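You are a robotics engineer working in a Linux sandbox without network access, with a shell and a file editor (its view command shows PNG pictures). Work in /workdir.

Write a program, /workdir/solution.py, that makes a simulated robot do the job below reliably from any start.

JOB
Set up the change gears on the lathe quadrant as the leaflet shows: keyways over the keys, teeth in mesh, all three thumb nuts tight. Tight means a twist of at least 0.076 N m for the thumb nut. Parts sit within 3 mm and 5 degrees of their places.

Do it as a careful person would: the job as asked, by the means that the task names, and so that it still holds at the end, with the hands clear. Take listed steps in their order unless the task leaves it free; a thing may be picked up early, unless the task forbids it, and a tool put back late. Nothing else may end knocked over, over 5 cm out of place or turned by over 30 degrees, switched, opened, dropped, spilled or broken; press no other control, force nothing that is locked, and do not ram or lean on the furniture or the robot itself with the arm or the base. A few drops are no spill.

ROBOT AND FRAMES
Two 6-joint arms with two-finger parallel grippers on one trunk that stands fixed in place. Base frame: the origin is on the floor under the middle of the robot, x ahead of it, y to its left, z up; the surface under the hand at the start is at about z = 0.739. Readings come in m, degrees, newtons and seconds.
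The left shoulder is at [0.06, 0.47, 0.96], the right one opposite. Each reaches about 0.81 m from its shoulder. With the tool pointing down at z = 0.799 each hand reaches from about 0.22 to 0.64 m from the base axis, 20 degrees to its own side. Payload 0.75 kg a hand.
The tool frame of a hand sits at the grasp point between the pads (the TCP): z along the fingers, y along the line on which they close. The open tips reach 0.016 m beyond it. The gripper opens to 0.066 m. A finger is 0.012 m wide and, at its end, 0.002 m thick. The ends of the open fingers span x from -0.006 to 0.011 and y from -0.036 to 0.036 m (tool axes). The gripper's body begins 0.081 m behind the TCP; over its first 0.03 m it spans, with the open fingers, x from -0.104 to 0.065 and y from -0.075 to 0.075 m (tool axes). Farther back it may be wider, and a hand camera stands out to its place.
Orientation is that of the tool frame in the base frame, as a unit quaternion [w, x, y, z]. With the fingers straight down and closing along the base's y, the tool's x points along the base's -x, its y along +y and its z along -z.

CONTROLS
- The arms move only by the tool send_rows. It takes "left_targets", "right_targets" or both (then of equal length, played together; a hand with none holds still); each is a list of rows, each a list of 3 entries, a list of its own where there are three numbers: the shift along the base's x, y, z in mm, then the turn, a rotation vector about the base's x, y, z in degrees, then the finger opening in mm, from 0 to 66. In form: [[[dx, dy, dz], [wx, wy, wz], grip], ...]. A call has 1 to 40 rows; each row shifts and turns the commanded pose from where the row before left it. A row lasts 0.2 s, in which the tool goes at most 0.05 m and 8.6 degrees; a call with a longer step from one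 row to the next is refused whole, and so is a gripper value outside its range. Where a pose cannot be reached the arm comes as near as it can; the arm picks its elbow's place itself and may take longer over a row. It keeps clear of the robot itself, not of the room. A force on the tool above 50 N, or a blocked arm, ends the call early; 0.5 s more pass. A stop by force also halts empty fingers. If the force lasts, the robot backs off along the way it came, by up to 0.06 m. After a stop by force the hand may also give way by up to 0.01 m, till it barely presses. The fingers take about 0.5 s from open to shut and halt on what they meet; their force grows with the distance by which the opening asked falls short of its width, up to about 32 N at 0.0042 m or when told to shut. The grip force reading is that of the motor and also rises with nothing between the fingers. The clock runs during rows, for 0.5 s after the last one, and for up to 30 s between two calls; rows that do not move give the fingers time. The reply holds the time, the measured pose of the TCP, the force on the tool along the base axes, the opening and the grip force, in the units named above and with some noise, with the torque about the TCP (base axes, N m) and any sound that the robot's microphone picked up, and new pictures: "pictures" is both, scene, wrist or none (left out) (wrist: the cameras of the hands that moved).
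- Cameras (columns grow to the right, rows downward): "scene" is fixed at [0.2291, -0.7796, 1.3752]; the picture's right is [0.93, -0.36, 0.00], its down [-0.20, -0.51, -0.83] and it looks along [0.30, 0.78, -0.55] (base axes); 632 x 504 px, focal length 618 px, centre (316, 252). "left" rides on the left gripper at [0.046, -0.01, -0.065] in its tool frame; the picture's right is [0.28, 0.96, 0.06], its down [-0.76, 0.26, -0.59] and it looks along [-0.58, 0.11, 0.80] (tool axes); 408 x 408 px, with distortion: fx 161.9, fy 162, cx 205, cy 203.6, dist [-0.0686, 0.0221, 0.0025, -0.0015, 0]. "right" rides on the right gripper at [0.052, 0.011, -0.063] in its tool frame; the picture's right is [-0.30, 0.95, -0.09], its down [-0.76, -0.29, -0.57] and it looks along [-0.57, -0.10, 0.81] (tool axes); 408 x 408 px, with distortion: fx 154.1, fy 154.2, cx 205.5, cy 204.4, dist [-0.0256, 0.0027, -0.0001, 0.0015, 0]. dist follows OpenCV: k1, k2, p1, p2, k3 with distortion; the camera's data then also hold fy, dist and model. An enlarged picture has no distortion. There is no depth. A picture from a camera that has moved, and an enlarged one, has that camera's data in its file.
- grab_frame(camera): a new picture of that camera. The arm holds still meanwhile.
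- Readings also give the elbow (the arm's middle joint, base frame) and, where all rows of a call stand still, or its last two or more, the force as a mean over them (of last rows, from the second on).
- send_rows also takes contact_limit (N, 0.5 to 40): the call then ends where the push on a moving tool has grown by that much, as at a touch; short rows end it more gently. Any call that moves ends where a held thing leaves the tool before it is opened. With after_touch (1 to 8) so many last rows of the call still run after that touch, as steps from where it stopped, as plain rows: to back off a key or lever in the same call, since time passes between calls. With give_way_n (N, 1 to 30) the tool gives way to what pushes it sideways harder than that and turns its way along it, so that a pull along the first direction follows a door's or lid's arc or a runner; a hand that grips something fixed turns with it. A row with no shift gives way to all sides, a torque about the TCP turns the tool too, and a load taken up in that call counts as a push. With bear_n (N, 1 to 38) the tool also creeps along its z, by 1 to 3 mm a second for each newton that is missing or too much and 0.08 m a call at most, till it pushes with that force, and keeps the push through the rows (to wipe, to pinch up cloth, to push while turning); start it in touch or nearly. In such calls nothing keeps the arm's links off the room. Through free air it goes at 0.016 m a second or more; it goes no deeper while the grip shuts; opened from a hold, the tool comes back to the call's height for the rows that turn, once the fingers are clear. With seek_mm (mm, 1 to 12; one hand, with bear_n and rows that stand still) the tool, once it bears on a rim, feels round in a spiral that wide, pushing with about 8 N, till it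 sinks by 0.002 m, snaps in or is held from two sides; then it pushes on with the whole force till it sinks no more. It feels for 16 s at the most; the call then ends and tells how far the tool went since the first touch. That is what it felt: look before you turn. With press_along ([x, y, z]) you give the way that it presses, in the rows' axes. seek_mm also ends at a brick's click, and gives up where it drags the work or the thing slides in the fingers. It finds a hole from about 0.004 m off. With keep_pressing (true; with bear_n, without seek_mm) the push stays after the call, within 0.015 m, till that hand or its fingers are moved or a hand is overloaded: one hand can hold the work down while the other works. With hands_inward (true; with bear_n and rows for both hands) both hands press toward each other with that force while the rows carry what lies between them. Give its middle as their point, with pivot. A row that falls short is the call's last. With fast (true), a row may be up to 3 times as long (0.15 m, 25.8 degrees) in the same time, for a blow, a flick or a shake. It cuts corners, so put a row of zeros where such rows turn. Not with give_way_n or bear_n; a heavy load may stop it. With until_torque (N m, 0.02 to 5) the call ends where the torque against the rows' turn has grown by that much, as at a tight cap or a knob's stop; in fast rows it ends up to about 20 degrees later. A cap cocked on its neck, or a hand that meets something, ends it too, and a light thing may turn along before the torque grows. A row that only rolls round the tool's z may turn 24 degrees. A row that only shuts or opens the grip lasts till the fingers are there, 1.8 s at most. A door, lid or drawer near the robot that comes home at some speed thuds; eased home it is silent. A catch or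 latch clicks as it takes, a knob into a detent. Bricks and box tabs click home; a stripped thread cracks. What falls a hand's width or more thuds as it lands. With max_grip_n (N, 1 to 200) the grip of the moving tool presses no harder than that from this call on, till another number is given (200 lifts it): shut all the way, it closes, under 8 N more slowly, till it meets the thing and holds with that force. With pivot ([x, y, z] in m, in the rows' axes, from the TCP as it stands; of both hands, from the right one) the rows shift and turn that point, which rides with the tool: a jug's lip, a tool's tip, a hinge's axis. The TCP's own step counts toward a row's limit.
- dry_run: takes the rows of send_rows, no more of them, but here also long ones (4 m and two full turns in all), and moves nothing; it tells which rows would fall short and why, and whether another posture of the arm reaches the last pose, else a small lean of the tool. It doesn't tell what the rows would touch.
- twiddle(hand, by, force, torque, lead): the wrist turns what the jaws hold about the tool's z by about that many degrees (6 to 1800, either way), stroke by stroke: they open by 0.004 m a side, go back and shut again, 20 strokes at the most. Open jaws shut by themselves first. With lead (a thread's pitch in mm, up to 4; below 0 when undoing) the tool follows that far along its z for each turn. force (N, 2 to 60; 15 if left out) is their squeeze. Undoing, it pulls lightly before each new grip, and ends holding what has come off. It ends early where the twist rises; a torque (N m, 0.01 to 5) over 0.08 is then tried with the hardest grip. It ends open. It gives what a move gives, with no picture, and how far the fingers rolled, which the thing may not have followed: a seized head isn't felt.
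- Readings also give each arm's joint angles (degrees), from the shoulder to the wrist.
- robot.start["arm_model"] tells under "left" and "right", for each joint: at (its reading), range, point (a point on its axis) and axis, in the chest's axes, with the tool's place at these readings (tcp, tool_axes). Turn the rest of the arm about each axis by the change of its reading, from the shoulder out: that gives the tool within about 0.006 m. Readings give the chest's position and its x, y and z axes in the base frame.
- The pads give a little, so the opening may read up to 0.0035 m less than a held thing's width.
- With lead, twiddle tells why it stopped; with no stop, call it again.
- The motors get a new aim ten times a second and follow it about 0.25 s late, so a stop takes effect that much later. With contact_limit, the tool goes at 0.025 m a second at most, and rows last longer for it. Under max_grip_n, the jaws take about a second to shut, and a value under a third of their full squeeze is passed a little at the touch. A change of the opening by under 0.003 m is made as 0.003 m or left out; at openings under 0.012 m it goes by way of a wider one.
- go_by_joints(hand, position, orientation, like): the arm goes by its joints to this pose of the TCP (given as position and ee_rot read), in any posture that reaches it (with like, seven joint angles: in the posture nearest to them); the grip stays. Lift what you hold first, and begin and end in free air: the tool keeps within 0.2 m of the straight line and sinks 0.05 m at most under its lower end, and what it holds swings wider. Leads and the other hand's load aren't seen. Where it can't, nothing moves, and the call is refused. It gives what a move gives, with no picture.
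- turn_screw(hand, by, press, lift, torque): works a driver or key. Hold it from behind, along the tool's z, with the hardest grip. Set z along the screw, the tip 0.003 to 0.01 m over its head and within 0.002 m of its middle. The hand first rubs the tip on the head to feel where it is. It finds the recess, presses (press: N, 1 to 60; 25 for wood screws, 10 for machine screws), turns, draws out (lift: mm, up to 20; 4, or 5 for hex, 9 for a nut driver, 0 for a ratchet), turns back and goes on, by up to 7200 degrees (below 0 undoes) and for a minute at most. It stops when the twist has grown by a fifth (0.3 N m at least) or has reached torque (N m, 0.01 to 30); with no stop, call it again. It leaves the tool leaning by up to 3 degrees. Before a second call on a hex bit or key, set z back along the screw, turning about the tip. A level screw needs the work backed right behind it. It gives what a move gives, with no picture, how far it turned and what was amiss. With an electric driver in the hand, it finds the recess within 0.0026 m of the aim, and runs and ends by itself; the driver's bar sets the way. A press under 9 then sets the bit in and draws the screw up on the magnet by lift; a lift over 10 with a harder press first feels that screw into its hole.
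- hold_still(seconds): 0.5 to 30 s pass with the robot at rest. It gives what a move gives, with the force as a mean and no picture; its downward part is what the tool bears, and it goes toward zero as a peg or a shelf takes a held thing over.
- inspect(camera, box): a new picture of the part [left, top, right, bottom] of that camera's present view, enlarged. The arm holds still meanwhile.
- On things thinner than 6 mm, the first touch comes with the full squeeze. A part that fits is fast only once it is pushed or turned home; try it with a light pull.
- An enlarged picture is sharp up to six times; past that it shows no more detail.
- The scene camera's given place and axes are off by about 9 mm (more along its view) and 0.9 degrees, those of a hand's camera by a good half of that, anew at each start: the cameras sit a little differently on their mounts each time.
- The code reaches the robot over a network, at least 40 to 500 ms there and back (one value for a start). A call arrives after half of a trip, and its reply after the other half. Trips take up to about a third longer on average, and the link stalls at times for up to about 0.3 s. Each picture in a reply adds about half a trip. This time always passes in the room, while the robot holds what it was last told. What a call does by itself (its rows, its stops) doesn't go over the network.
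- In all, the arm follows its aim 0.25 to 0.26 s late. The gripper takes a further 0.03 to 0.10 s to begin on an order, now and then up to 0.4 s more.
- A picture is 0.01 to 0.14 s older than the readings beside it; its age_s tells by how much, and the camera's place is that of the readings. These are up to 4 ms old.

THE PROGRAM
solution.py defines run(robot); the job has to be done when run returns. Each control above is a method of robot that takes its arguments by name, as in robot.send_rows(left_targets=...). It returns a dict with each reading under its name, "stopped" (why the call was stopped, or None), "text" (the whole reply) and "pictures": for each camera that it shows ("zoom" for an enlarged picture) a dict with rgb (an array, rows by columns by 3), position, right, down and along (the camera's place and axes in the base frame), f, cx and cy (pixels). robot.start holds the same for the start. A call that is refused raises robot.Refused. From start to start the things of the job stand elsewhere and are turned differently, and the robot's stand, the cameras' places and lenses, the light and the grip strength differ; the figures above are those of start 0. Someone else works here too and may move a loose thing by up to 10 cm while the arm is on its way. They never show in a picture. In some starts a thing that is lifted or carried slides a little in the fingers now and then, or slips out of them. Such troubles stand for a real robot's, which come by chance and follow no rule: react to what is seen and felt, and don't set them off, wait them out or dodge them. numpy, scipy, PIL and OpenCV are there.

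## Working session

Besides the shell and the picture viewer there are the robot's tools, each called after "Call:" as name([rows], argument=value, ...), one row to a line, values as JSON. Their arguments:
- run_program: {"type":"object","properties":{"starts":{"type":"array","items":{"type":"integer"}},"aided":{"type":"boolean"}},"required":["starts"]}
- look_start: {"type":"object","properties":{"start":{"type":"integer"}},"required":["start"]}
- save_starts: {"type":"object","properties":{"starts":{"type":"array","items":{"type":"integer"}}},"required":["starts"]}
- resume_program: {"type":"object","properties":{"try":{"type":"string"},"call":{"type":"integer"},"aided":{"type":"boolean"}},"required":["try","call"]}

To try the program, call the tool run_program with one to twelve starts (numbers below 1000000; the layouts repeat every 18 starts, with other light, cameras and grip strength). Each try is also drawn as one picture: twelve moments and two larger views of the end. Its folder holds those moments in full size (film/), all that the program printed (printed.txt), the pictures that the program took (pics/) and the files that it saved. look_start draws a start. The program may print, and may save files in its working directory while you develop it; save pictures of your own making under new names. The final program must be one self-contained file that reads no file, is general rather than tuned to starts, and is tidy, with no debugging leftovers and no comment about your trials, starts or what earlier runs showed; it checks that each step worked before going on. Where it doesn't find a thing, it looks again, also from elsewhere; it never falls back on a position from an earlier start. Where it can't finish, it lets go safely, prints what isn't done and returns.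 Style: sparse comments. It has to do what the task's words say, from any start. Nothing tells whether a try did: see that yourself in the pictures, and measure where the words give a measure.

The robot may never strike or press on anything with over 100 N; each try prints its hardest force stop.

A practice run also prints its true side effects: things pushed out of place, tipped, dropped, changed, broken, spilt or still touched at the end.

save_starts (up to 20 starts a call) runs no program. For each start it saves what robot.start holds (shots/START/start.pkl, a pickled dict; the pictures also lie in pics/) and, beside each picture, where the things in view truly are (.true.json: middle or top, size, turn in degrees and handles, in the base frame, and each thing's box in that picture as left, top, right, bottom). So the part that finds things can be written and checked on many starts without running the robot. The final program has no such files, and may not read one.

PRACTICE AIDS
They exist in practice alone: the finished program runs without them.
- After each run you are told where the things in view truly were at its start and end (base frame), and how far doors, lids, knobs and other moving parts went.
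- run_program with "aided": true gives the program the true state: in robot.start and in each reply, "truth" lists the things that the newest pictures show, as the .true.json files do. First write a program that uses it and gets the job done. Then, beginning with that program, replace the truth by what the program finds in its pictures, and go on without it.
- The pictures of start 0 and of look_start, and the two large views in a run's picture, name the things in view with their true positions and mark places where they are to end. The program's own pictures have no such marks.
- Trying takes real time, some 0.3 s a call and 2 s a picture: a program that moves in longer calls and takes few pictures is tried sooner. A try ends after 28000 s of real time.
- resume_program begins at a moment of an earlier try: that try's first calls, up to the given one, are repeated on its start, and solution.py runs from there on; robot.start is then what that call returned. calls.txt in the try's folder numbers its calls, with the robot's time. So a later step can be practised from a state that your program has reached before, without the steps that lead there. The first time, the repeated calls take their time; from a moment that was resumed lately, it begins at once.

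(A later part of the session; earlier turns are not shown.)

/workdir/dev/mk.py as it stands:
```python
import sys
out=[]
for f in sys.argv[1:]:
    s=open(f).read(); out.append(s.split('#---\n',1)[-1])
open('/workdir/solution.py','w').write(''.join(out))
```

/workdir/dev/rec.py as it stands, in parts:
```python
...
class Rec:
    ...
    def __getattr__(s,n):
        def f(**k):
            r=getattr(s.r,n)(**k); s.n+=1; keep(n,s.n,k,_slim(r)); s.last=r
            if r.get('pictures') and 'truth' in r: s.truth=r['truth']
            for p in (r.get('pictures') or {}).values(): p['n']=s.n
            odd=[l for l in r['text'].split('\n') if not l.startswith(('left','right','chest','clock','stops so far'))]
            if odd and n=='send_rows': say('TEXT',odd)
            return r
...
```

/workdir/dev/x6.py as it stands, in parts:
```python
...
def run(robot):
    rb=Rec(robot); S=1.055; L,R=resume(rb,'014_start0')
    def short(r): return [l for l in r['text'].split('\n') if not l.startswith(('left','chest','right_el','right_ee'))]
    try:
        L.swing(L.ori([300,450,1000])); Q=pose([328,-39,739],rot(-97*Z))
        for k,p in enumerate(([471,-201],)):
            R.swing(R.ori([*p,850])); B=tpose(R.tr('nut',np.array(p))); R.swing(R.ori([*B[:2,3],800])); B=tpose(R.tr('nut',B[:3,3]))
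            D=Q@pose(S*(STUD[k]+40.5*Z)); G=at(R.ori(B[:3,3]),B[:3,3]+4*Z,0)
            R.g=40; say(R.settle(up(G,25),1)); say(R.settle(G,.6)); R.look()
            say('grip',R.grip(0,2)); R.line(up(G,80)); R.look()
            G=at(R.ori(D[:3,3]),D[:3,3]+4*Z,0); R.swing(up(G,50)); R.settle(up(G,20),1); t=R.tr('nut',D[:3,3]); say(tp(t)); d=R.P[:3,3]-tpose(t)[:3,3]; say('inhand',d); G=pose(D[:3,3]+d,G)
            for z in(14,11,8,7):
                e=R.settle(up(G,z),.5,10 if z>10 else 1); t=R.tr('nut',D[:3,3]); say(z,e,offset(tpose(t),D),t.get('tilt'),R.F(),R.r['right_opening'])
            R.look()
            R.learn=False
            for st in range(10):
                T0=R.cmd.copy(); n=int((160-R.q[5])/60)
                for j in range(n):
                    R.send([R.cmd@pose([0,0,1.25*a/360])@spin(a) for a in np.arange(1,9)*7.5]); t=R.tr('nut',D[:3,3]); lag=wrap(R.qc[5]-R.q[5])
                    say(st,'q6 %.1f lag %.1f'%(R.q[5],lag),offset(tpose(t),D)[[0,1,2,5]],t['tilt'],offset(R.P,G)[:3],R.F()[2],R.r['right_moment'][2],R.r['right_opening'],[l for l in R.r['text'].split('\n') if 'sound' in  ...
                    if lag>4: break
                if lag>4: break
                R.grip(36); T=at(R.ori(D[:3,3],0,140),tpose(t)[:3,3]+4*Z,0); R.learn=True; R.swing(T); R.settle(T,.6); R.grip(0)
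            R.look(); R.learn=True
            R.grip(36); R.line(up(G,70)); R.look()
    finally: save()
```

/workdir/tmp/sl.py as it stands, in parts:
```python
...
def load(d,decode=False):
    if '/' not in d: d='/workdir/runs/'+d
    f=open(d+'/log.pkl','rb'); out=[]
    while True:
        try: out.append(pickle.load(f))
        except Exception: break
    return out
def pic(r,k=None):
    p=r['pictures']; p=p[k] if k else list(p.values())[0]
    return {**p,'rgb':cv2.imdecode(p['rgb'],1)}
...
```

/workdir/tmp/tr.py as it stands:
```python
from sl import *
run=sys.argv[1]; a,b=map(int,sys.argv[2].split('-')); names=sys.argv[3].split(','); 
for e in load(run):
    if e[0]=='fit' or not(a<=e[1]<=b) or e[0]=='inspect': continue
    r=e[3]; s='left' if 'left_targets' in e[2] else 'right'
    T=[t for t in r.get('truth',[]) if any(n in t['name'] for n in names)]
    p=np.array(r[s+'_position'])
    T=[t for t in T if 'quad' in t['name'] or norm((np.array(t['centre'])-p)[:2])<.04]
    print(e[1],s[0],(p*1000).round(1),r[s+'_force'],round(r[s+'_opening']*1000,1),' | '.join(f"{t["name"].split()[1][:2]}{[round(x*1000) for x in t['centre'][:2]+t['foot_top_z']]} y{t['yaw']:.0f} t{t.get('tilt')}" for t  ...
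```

```bash
cd /workdir; for s in 0 1 3 7 12; do echo == $s; tmp/o 038_start$s 'slid' 100 | cut -c1-130 | head -14; done; cd tmp; python3 tr.py 038_start1 88-98 quad
```

```text
== 0
71 slide left 10.50 35.00 -40.00 0.90 0.75
87 sliding [13.3 11. -0.3 0. -0. -1.1] [12.4 11.1 -0.2 -0.1 -0.3 1.1] 10.40 F0 q-83 
89 sliding [10.3 9. -0.1 0. -0. -1.3] [9.3 9.1 -0.1 0.1 -0. 1.8] 10.40 F0 q-83 
91 sliding [3.9 3.8 0.1 0. -0. -2.1] [2.7 4. 0.2 0.1 0.1 1.7] 10.40 F0 q-83 
93 sliding [2. -0.4 0.3 0. -0. -2.6] [0.7 0. 0.1 0.2 0.3 1.5] 10.40 F0 q-84 
95 sliding [0.5 -2. 0.5 0. -0. -2.5] [-1. -1.5 0.4 0.2 0.2 1.6] 10.40 F0 q-84 
97 sliding [-3.6 -6.4 0.6 0. -0. -4.6] [-5.4 -5.4 0.4 0.4 0.3 0.6] 10.40 F0 q-86 
99 sliding [4.6 -0.6 0.7 0. -0. -4.5] [2.7 0.4 0.5 0.2 0.1 1. ] 10.40 F0 q-86 
101 sliding [5.7 -1.9 0.8 0. -0. -4.3] [3.6 -1. 0.4 0.4 0.1 1.5] 10.40 F0 q-86 
103 sliding [4.3 -3.1 1. 0. -0. -4.3] [2.2 -2.1 0.8 0.3 0.1 1.4] 10.40 F0 q-86 
== 1
79 slide right 7.26 20.00 40.00 0.92 0.70
97 slide right 7.50 25.00 40.00 0.90 0.67
110 slide right 6.00 20.00 40.00 0.90 0.69
128 slide right 6.00 20.00 40.00 0.90 0.69
147 sliding [19.5 -10.3 -0.5 -0. 0. -3.4] [16.5 -11.4 -0.4 0.4 -0.9 -1.9] 9.90 F0 q-81 
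== 3
72 slide right 6.00 20.00 40.00 0.91 0.69
86 sliding [9.9 -8.4 0.4 0. 0. -5.3] [8.9 -7.3 0.7 0.1 -0.4 -1. ] 10.30 F0 q-96 
88 sliding [5.1 -6.3 0.6 0. 0. -7.9] [3.6 -5. 0.7 -0.1 -0. -1.2] 10.10 F0 q-99 
90 sliding [2.3 -1.3 0.5 0. 0. -8.8] [0.6 0. 0.6 -0.2 0. -0.9] 10.10 F0 q-100 
92 sliding [5.4 -1.9 0.4 0. 0. -9.3] [3.5 -0.6 0.5 -0.2 0.2 -1.2] 10.10 F0 q-100 
94 sliding [-1.6 1.7 0.6 0. 0. -9.1] [-3.9 2.7 0.9 -0. -0. -0.8] 10.10 F0 q-100 
96 sliding [2.3 -0.7 0.7 0. 0. -9.4] [-0.1 0.3 1.2 -0.1 0.3 -1. ] 10.30 F0 q-101 
98 sliding [0.1 -0.4 0.6 0. 0. -9.7] [-2.6 0.4 1.2 -0.1 0.3 -0.7] 10.10 F0 q-101 
100 sliding [-0.1 -0.4 0.7 0. 0. -9.7] [-2.8 0.4 1.5 -0.2 0.5 -0.5] 10.10 F0 q-101 
== 7
77 slide right 8.15 25.00 40.00 0.92 0.69
95 sliding [9.8 -5.7 -0.5 -0. -0. -4.5] [6.9 -7.1 -1.9 0.1 -0.2 -1. ] 9.20 F0 q-64 
97 sliding [6.1 -9.7 -0.5 -0. -0. -9.1] [7.4 -8.2 -2.9 -0.2 0. -1.6] 9.20 F0 q-73 
100 sliding [10.6 -3.8 -0.2 -0. -0. -18.1] [4.5 -4.7 -2.7 -0.1 -0. -1.7] 9.20 F0 q-77 
103 sliding [5.8 0.7 0.1 -0. -0. -19.6] [-1. -0.3 -2.5 -0. 0.3 -1.9] 9.20 F0 q-79 
115 slide right 0.00 0.00 0.00 0.88 0.81
128 sliding [13.4 -4. 2. 0. 0. -4.3] [12.2 -4.5 1.4 0.6 -0.6 -1.1] 9.20 F0 q-85 
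130 sliding [8.9 -4.8 1.9 0. 0. -10.5] [5.8 -5.4 -0.7 0.3 -0.6 -1.7] 9.20 F0 q-91 
132 sliding [3.4 2.2 2. -0. -0. -11.6] [-0. 1.6 -0.6 0.2 -0.3 -1.4] 9.20 F0 q-92 
134 sliding [-0.5 1.6 2. -0. -0. -9.5] [-0.9 0.9 -0.8 0.3 -0.3 -0.9] 9.20 F0 q-92 
== 12
132 slide right 7.50 25.00 40.00 0.90 0.66
152 sliding [14.4 -11.8 0.9 0. -0. -5.2] [12. -12. 0.1 0.2 -0.4 -1.3] 10.60 F0 q-88 
155 sliding [17.7 -15.1 1.4 0. -0. -15.5] [12.3 -14.4 -0. -0.4 -0.3 -2.9] 10.40 F0 q-98 
158 sliding [9.9 -3.7 1.6 0. -0. -23.3] [1.3 -3.3 -1.2 -0.5 -0.1 -2.4] 10.60 F0 q-106 
161 slide right 1.50 5.00 50.00 0.91 0.76
179 sliding [14.9 -10.8 0.1 0. 0. -3.2] [14.4 -10.7 0. 0.4 -0.7 -1.4] 10.30 F0 q-109 
181 sliding [10.8 -10.8 0.1 0. 0. -9. ] [9.1 -10.1 -0.5 -0.4 -0.7 -2.1] 10.40 F0 q-115 
184 sliding [4.9 -4.4 0.2 0. -0. -16.5] [2.1 -2.7 -0.4 -0.3 -0.5 -2.2] 10.60 F0 q-122 
187 sliding [3.5 -2.5 0.4 0. -0. -24.7] [-0.1 0.4 -0.2 -0.2 -0.6 -1.8] 10.40 F0 q-131 
190 sliding [6.2 -2.4 0.5 0. -0. -28.6] [1.9 0.7 -0.3 -0.1 -0.7 -1.9] 10.40 F0 q-135 
193 sliding [4.8 -1.2 0.5 -0. -0. -30.6] [-0.1 1.6 -0.2 -0.3 -0.9 -1.9] 10.40 F0 q-137 
196 sliding [4.2 -1.1 0.6 -0. -0. -30.7] [-0.7 1.7 -0. -0.4 -0.7 -1.1] 10.30 F0 q-137 
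202 slide right 0.00 0.00 0.00 0.80 0.82
216 sliding [-6.3 -3.9 -0.1 0. 0. -0.7] [-5.2 -3.1 -0.4 -1.1 0.6 0.2] 10.30 F0 q-137 
88 r [526.2 -50.2 803. ] [-1.4, -0.4, -2.6] 20.3 qu[535, -33, 734, 783] y-76 t0
89 r [526.3 -50.1 803.1] [3.0, 3.9, -2.1] 20.3 qu[535, -33, 734, 783] y-76 t0
90 r [527.3 -50.2 804. ] [-2.8, -1.9, -3.3] 20.3 qu[535, -33, 734, 783] y-76 t0
92 r [526.6 -50.4 779.3] [-1.0, -0.8, 2.7] 20.3 qu[535, -33, 734, 783] y-76 t0
93 r [528.7 -48.5 780.4] [-10.6, -9.4, 2.0] 20.3 qu[535, -33, 734, 783] y-76 t0
94 r [527.  -50.5 776.7] [7.0, 6.0, -1.1] 20.3 qu[535, -33, 734, 783] y-76 t0
95 r [527.4 -49.5 778.4] [-4.7, -3.5, -1.7] 20.3 qu[535, -33, 734, 783] y-76 t0
96 r [528.7 -49.1 780.8] [3.6, 2.8, 1.2] 9.9 qu[535, -33, 734, 783] y-76 t0
97 r [488.2 -47.1 777.4] [-3.5, -2.0, 0.7] 0.0 qu[523, -41, 734, 783] y-78 t0
98 r [494.1 -41.3 843.6] [0.7, 1.0, -5.2] 0.0 qu[523, -41, 734, 783] y-78 t0
```

```bash
cd /workdir/tmp; python3 - <<'E'
from sl import *
ims=[]
for run,ns in (('038_start1',[147]),('038_start12',[151,154,157]),('038_start7',[94,102]),('038_start3',[86,100])):
    for e in load(run):
        if e[0]=='send_rows' and e[1]+1 in ns: print(run,e[1],e[3]['right_grasp_force'],e[3]['right_force'],e[3]['right_moment'])
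        if e[0]=='inspect' and (e[1] in ns or e[1]-1 in ns and last=='send_rows' ):
            im=pic(e[3])['rgb'][...,::-1].copy(); cv2.putText(im,run[4:]+' '+str(e[1]),(3,14),0,.5,(0,255,255)); ims.append(cv2.resize(im[:330,40:370],(380,380)))
        if e[0]!='fit': last=e[0]
ims=ims[:8]+[ims[0]*0]*(8-len(ims))
cv2.imwrite('a.png',np.vstack([np.hstack(ims[:4]),np.hstack(ims[4:])]))
E
```

```text
038_start1 146 33.2 [18.8, 11.4, -6.7] [-0.1, 0.07, -0.12]
038_start12 150 20.6 [-0.3, -0.7, 1.8] [0.06, -0.09, 0.03]
038_start12 153 20.3 [14.2, 2.2, -4.4] [-0.02, 0.14, -0.02]
038_start12 156 20.9 [13.5, 2.3, -6.5] [-0.14, 0.0, -0.04]
038_start7 93 32.8 [4.4, 5.8, -0.2] [-0.11, 0.01, -0.1]
038_start7 101 32.6 [8.3, 3.3, -0.1] [0.03, -0.15, -0.12]
038_start3 85 32.2 [13.3, 9.4, -3.5] [-0.05, 0.06, -0.02]
038_start3 99 31.8 [0.2, -7.1, -1.7] [-0.24, 0.07, -0.14]
```

View /workdir/tmp/a.png

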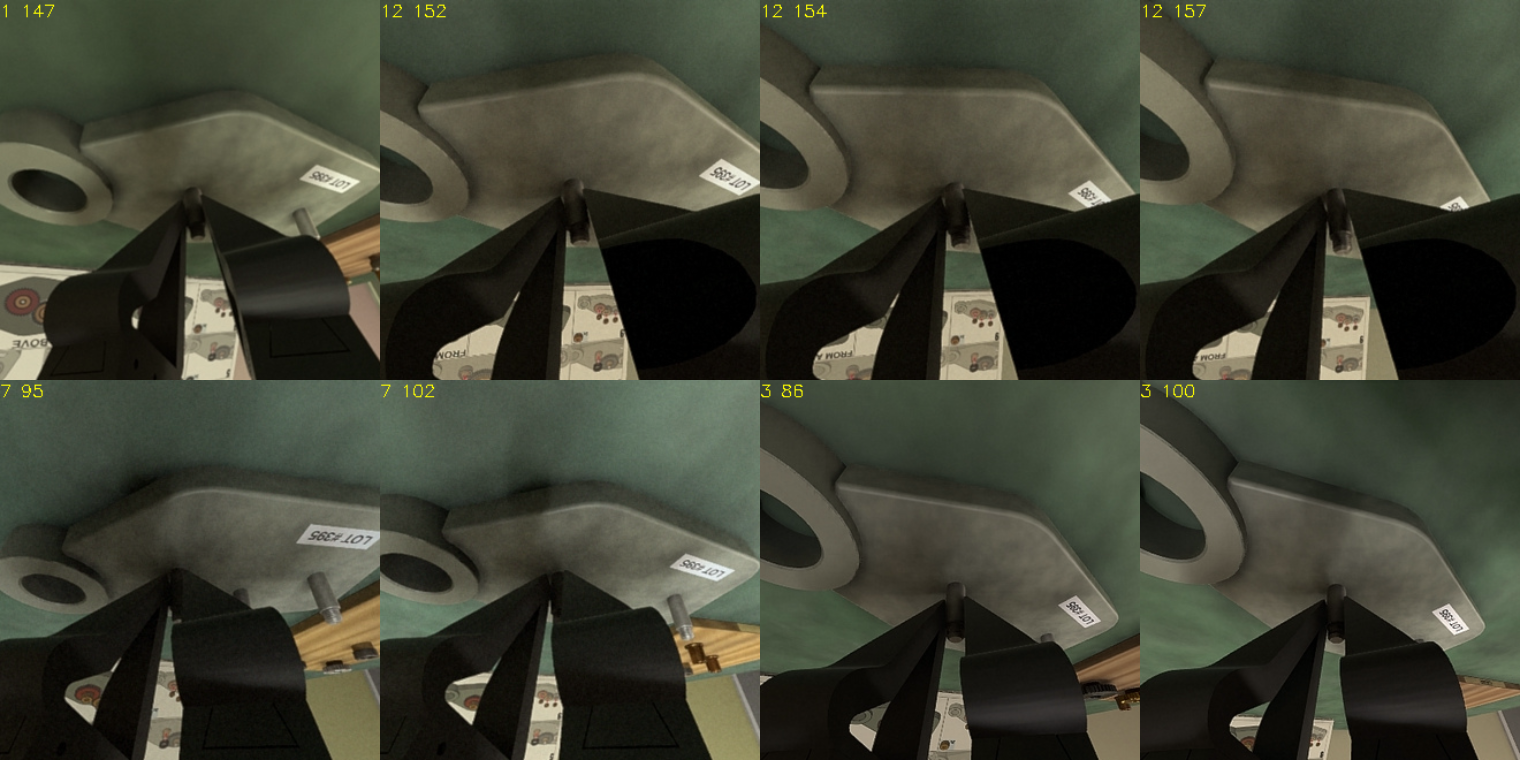

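```bash
cd /workdir; tmp/o 038_start7 '^(10[3-6]|50[0-9]|51[0-4]) (look|meas|press)' 12 | cut -c1-130;  tmp/o 038_start3 'EXAM|TIGHT|rolled|pull|started|^(80[4-9]|8[1-4][0-9]) (look|id)' 60 | cut -c1-130; tmp/o 038_start12 '^(4[4-8][0-9]) (look|plan|lower|hold|clos)' 14 | cut -c1-130; cd tmp;  python3 tr.py 038_start12 479-484 iron; python3 sf.py 038_start7 105 506 507 size=340 cols=3; cp a.png b.png; python3 sf.py 038_start3 807 843 845 size=340 cols=3; python3 -c "
import cv2,numpy as np
a,b=cv2.imread('a.png'),cv2.imread('b.png'); w=max(a.shape[1],b.shape[1]); f=lambda x:np.pad(x,((0,0),(0,w-x.shape[1]),(0,0))); cv2.imwrite('a.png',np.vstack([f(b),f(a)]))"
```

```text
103 look right quadrant 0.65 seen 0.63 inn [2.4 4.1 0.2 0. 0.1 -17.3] err [-4.2 1.2 -0.3 0.1]
105 look right quadrant 0.15 seen 0.71 inn [-2.8 -4.5 0. 0.2 0.1 -2.7] err [-8.8 -6.8 -0.2 15.9]
106 look right quadrant 0.40 seen 0.67 inn [-4.4 2.9 0.3 0.3 -0. -14.2] err [-10.4 0.2 0. 4.4]
505 look right quadrant 0.58 seen 0.95 inn [-0. 0.2 0.2 0.1 0. -0. ] err [-4.4 1.5 -0.4 0.5]
506 measure right spacer 0.35 seen 1.00 inn [-0.2 -0.5 0.5 -0.1 -0.2 0.4] err [-4.3 1.2 -1.5 0.6]
507 measure right spacer 0.35 seen 1.00 inn [-0.3 -0.5 0.9 -0. 0. 0.4] err [-4.4 1.1 -1.2 0.6]
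510 look right spacer 0.41 seen 1.00 inn [0.4 -0.2 0.6 0. 0.1 -0.1] err [-4.2 1. -1.3 0.3]
514 look right spacer 0.36 seen 1.00 inn [-0.5 0.4 -0.1 0.2 0.2 0.3] err [-4.6 1.3 -1.6 0.6]
170 EXAMINE bush A [-0.07 -0.21 17.15 -0.08 -0.02 -1.49] F0 q-101 bus 294,44 767 y-1 t0
208 EXAMINE bush B [-0.09 0.04 17.01 -0.04 0.05 -0.06] F0 q-100 bus 302,-4 767 y-1 t0
255 EXAMINE bush C [-0.09 -0.19 17.08 -0.03 -0.05 -4.52] F0 q-101 bus 272,-41 767 y-6 t0
299 EXAMINE iron gear B [0.12 -0.02 35.68 0.3 -0.67 -0.32] F0 q-100 bus 301,-2 767 y0 t0|iro 302,-3 786 y-1 t1
325 EXAMINE iron gear B [-0.82 -0.19 20.18 -0.06 0.14 0.85] F0 q-100 bus 298,4 767 y3 t0|iro 298,5 770 y1 t0
395 EXAMINE steel gear A [-0.48 0.15 34.97 0.22 0.4 -1.34] F0 q-100 bus 289,52 767 y-2 t0|ste 290,52 786 y-1 t1
421 EXAMINE steel gear A [0.59 -0.06 19.49 0.02 -0.23 -1.69] F0 q-100 bus 289,52 767 y-2 t0|ste 289,52 770 y-1 t0
460 EXAMINE spacer C [-0.09 -0.2 35.64 -0.31 -0.79 -3.4 ] F0 q-100 bus 269,-34 767 y-5 t0|spa 269,-33 786 y-3 t1
487 EXAMINE spacer C [-0.53 -0.18 19.96 -0.03 0.31 -3.39] F0 q-100 bus 267,-29 767 y7 t0|spa 267,-29 770 y9 t0
523 EXAMINE brass gear B [0.04 0.16 30.01 -0.05 0.42 1.07] F0 q-100 bus 297,9 767 y2 t0|bra 297,8 781 y1 t0
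547 EXAMINE brass gear B [-0.83 -0.4 30.45 -0.12 0.28 1.22] F0 q-100 bus 297,9 767 y2 t0|bra 297,9 781 y1 t0
592 EXAMINE fibre gear C [0.51 -0.39 30.24 0.08 0.04 -4.27] F0 q-100 bus 266,-30 767 y-3 t0|fib 266,-31 781 y-4 t0
619 EXAMINE fibre gear C [0.67 -0.44 30.21 0.08 0.1 -4.63] F0 q-100 bus 266,-31 767 y-4 t0|fib 266,-31 781 y-5 t0
652 EXAMINE spacer A [0.38 -0.14 29.85 0.12 0.02 -1.57] F0 q-100 bus 288,56 767 y-2 t0|spa 288,56 781 y-2 t0
678 EXAMINE spacer A [0.56 -0.09 29.93 0.04 0.05 -1.69] F0 q-100 bus 288,56 767 y-2 t0|spa 288,55 781 y-2 t0
711 started F2 q-100 nut 288,57 797 y-91 t0
717 EXAMINE thumb nut A [-0.19 -0.23 46.2 -0.36 -0.09 56.48] F0 q-100 nut 288,57 797 y-92 t0
740 rolled -146.90 0.08 23.90 False F0 q-101 nut 289,56 796 y-17 t0
751 rolled -147.45 0.11 23.60 False F-0 q-101 nut 290,55 795 y55 t0
760 rolled -147.23 0.09 23.40 False F0 q-100 nut 289,56 794 y123 t0
774 rolled -147.55 0.13 23.90 False F2 q-100 nut 288,58 793 y-162 t0
784 rolled -147.89 0.17 23.40 False F0 q-100 nut 288,59 792 y-91 t0
794 rolled 128.59 -0.18 23.90 True F-0 q-100 nut 288,59 792 y-100 t0
795 pull 125.64 0.14 23.90 F0 q-100 nut 288,59 792 y-103 t0
796 pull 122.04 0.30 23.90 F0 q-100 nut 288,59 792 y-103 t0
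797 pull 117.31 0.17 23.60 F-0 q-100 nut 288,59 792 y-103 t0
798 pull 113.40 0.28 23.40 F-0 q-100 nut 288,59 792 y-103 t0
799 pull 109.46 0.28 23.40 F-0 q-100 nut 288,59 792 y-103 t0
800 pull 105.99 0.45 23.40 F0 q-100 nut 288,59 792 y-103 t0
804 TIGHT A 41.07 F0 q-100 nut 288,59 792 y-103 t0
807 look right thumb nut 0.35 seen 1.00 inn [2.6 2.3 -4.8 0. -0.1 -0.1] err [16.7 2.6 14.9 -82.8]
842 id scene [396. -422. 760.] 0.51 thumb nut 90 [11.9 -0.7 24.7 -63.7]
845 look right thumb nut 0.36 seen 1.00 inn [3. 2.7 -5.6 -0. 0. 0.1] err [16.6 2.8 15.5 -74.3]
445 plan iron gear right 31.68 [(5, 0.39, 26)]
450 look right iron gear 0.83 seen 1.00 inn [0.2 0.5 -0.4 0.1 -0. 0. ] err [5.3 -2. 0.1 -0.2]
455 look right iron gear 0.83 seen 1.00 inn [-0. -0. -0.5 0.1 -0. 0. ] err [5.2 -2.1 -0.3 -0.2]
457 close_in [0.4 -0.4 0.3 0. -0.2 -0.2]
461 hold [-0.1 -0.1 -0. -0. -0.2 -0.1]
465 lower 2.50 [0.2 -0.1 0.6 -0.1 -0.1 -0.1]
466 lower -1.00 [0. -0.7 1.5 -0.2 0.1 -0.1]
467 lower -2 [0.1 -0.6 2.4 -0.1 0. -0.1]
473 look right iron gear 0.80 seen 1.00 inn [0.2 -0.7 0.8 0. -0. -0.3] err [5.3 -2.4 0.7 -0.5]
473 plan iron gear right 24.78 [(0, 0.36, 124), (0, 0.87, 41)]
478 look right iron gear 0.71 seen 1.00 inn [0.1 0.4 -0.3 0.1 -0.1 0. ] err [5.5 -1.9 0.2 -0.5]
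483 look right iron gear 0.71 seen 1.00 inn [-0.1 0.1 -0.7 0.1 0. 0. ] err [5.4 -1.9 -0.5 -0.5]
488 look right iron gear 0.83 seen 1.00 inn [-0.2 -0.6 0.7 0. -0. -0. ] err [5.2 -2.5 0.6 -0.5]
488 plan iron gear right 25.32 [(0, 0.36, 124), (0, 0.87, 41)]
479 r [ 238.8 -358.7  763.4] [0.6, 2.4, 3.5] 66.0 ir[239, -351, 731, 742] y112 t0
480 r [ 239.6 -358.7  763. ] [0.0, 1.1, 2.9] 66.0 ir[239, -351, 731, 742] y112 t0
481 r [ 239.3 -358.8  762.7] [-3.4, -1.5, 3.1] 66.0 ir[239, -351, 731, 742] y112 t0
482 r [ 239.7 -358.5  762.8] [-4.0, -1.1, -1.1] 66.0 ir[239, -351, 731, 742] y112 t0
484 r [ 240.5 -357.9  762.4] [-1.2, 0.4, 4.1] 66.0 ir[239, -351, 731, 742] y112 t0
```

View /workdir/tmp/a.png

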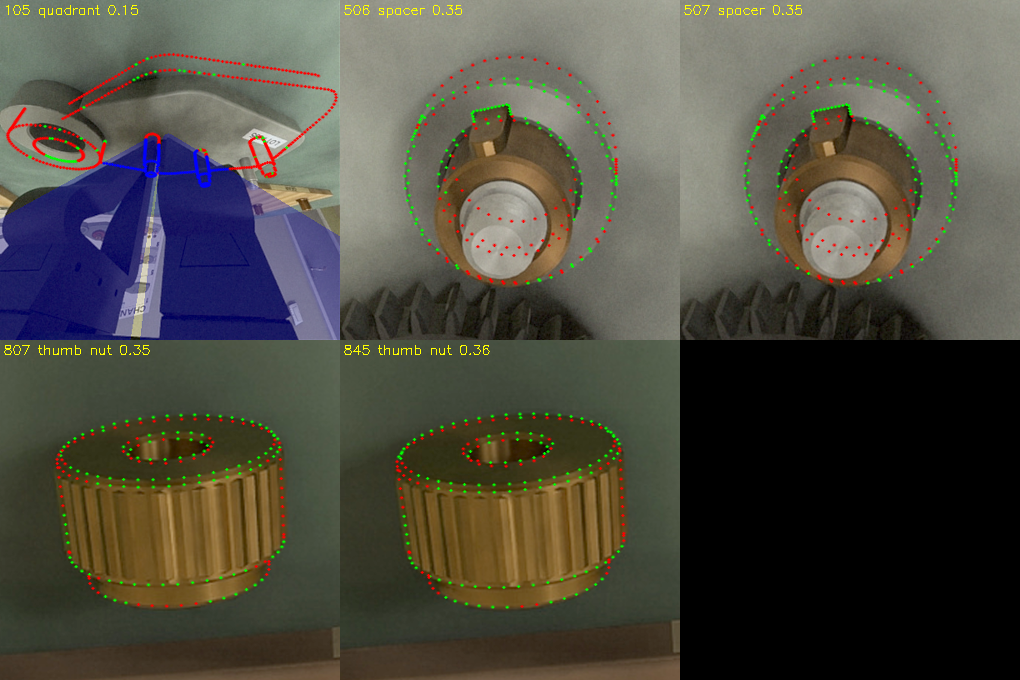

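```bash
cd /workdir && wc -l src/*.py && cat b.sh r.sh
```

```text
   79 src/a_geom.py
  170 src/b_vision.py
  166 src/c_shapes.py
  140 src/d_belief.py
  186 src/e_arm.py
  284 src/f_bench.py
  297 src/g_hands.py
  285 src/h_job.py
 1607 total
cd /workdir; python3 dev/mk.py src/[a-h]_*.py dev/rec.py $1 && python3 -m py_compile solution.py
# r.sh RUN CALL [script] : build a solution that resumes from a checkpoint
cd /workdir; sh b.sh $3; echo "RESUME=('$1',$2)" >> solution.py; [ -n "$4" ] && echo "$4" >> solution.py; true
```

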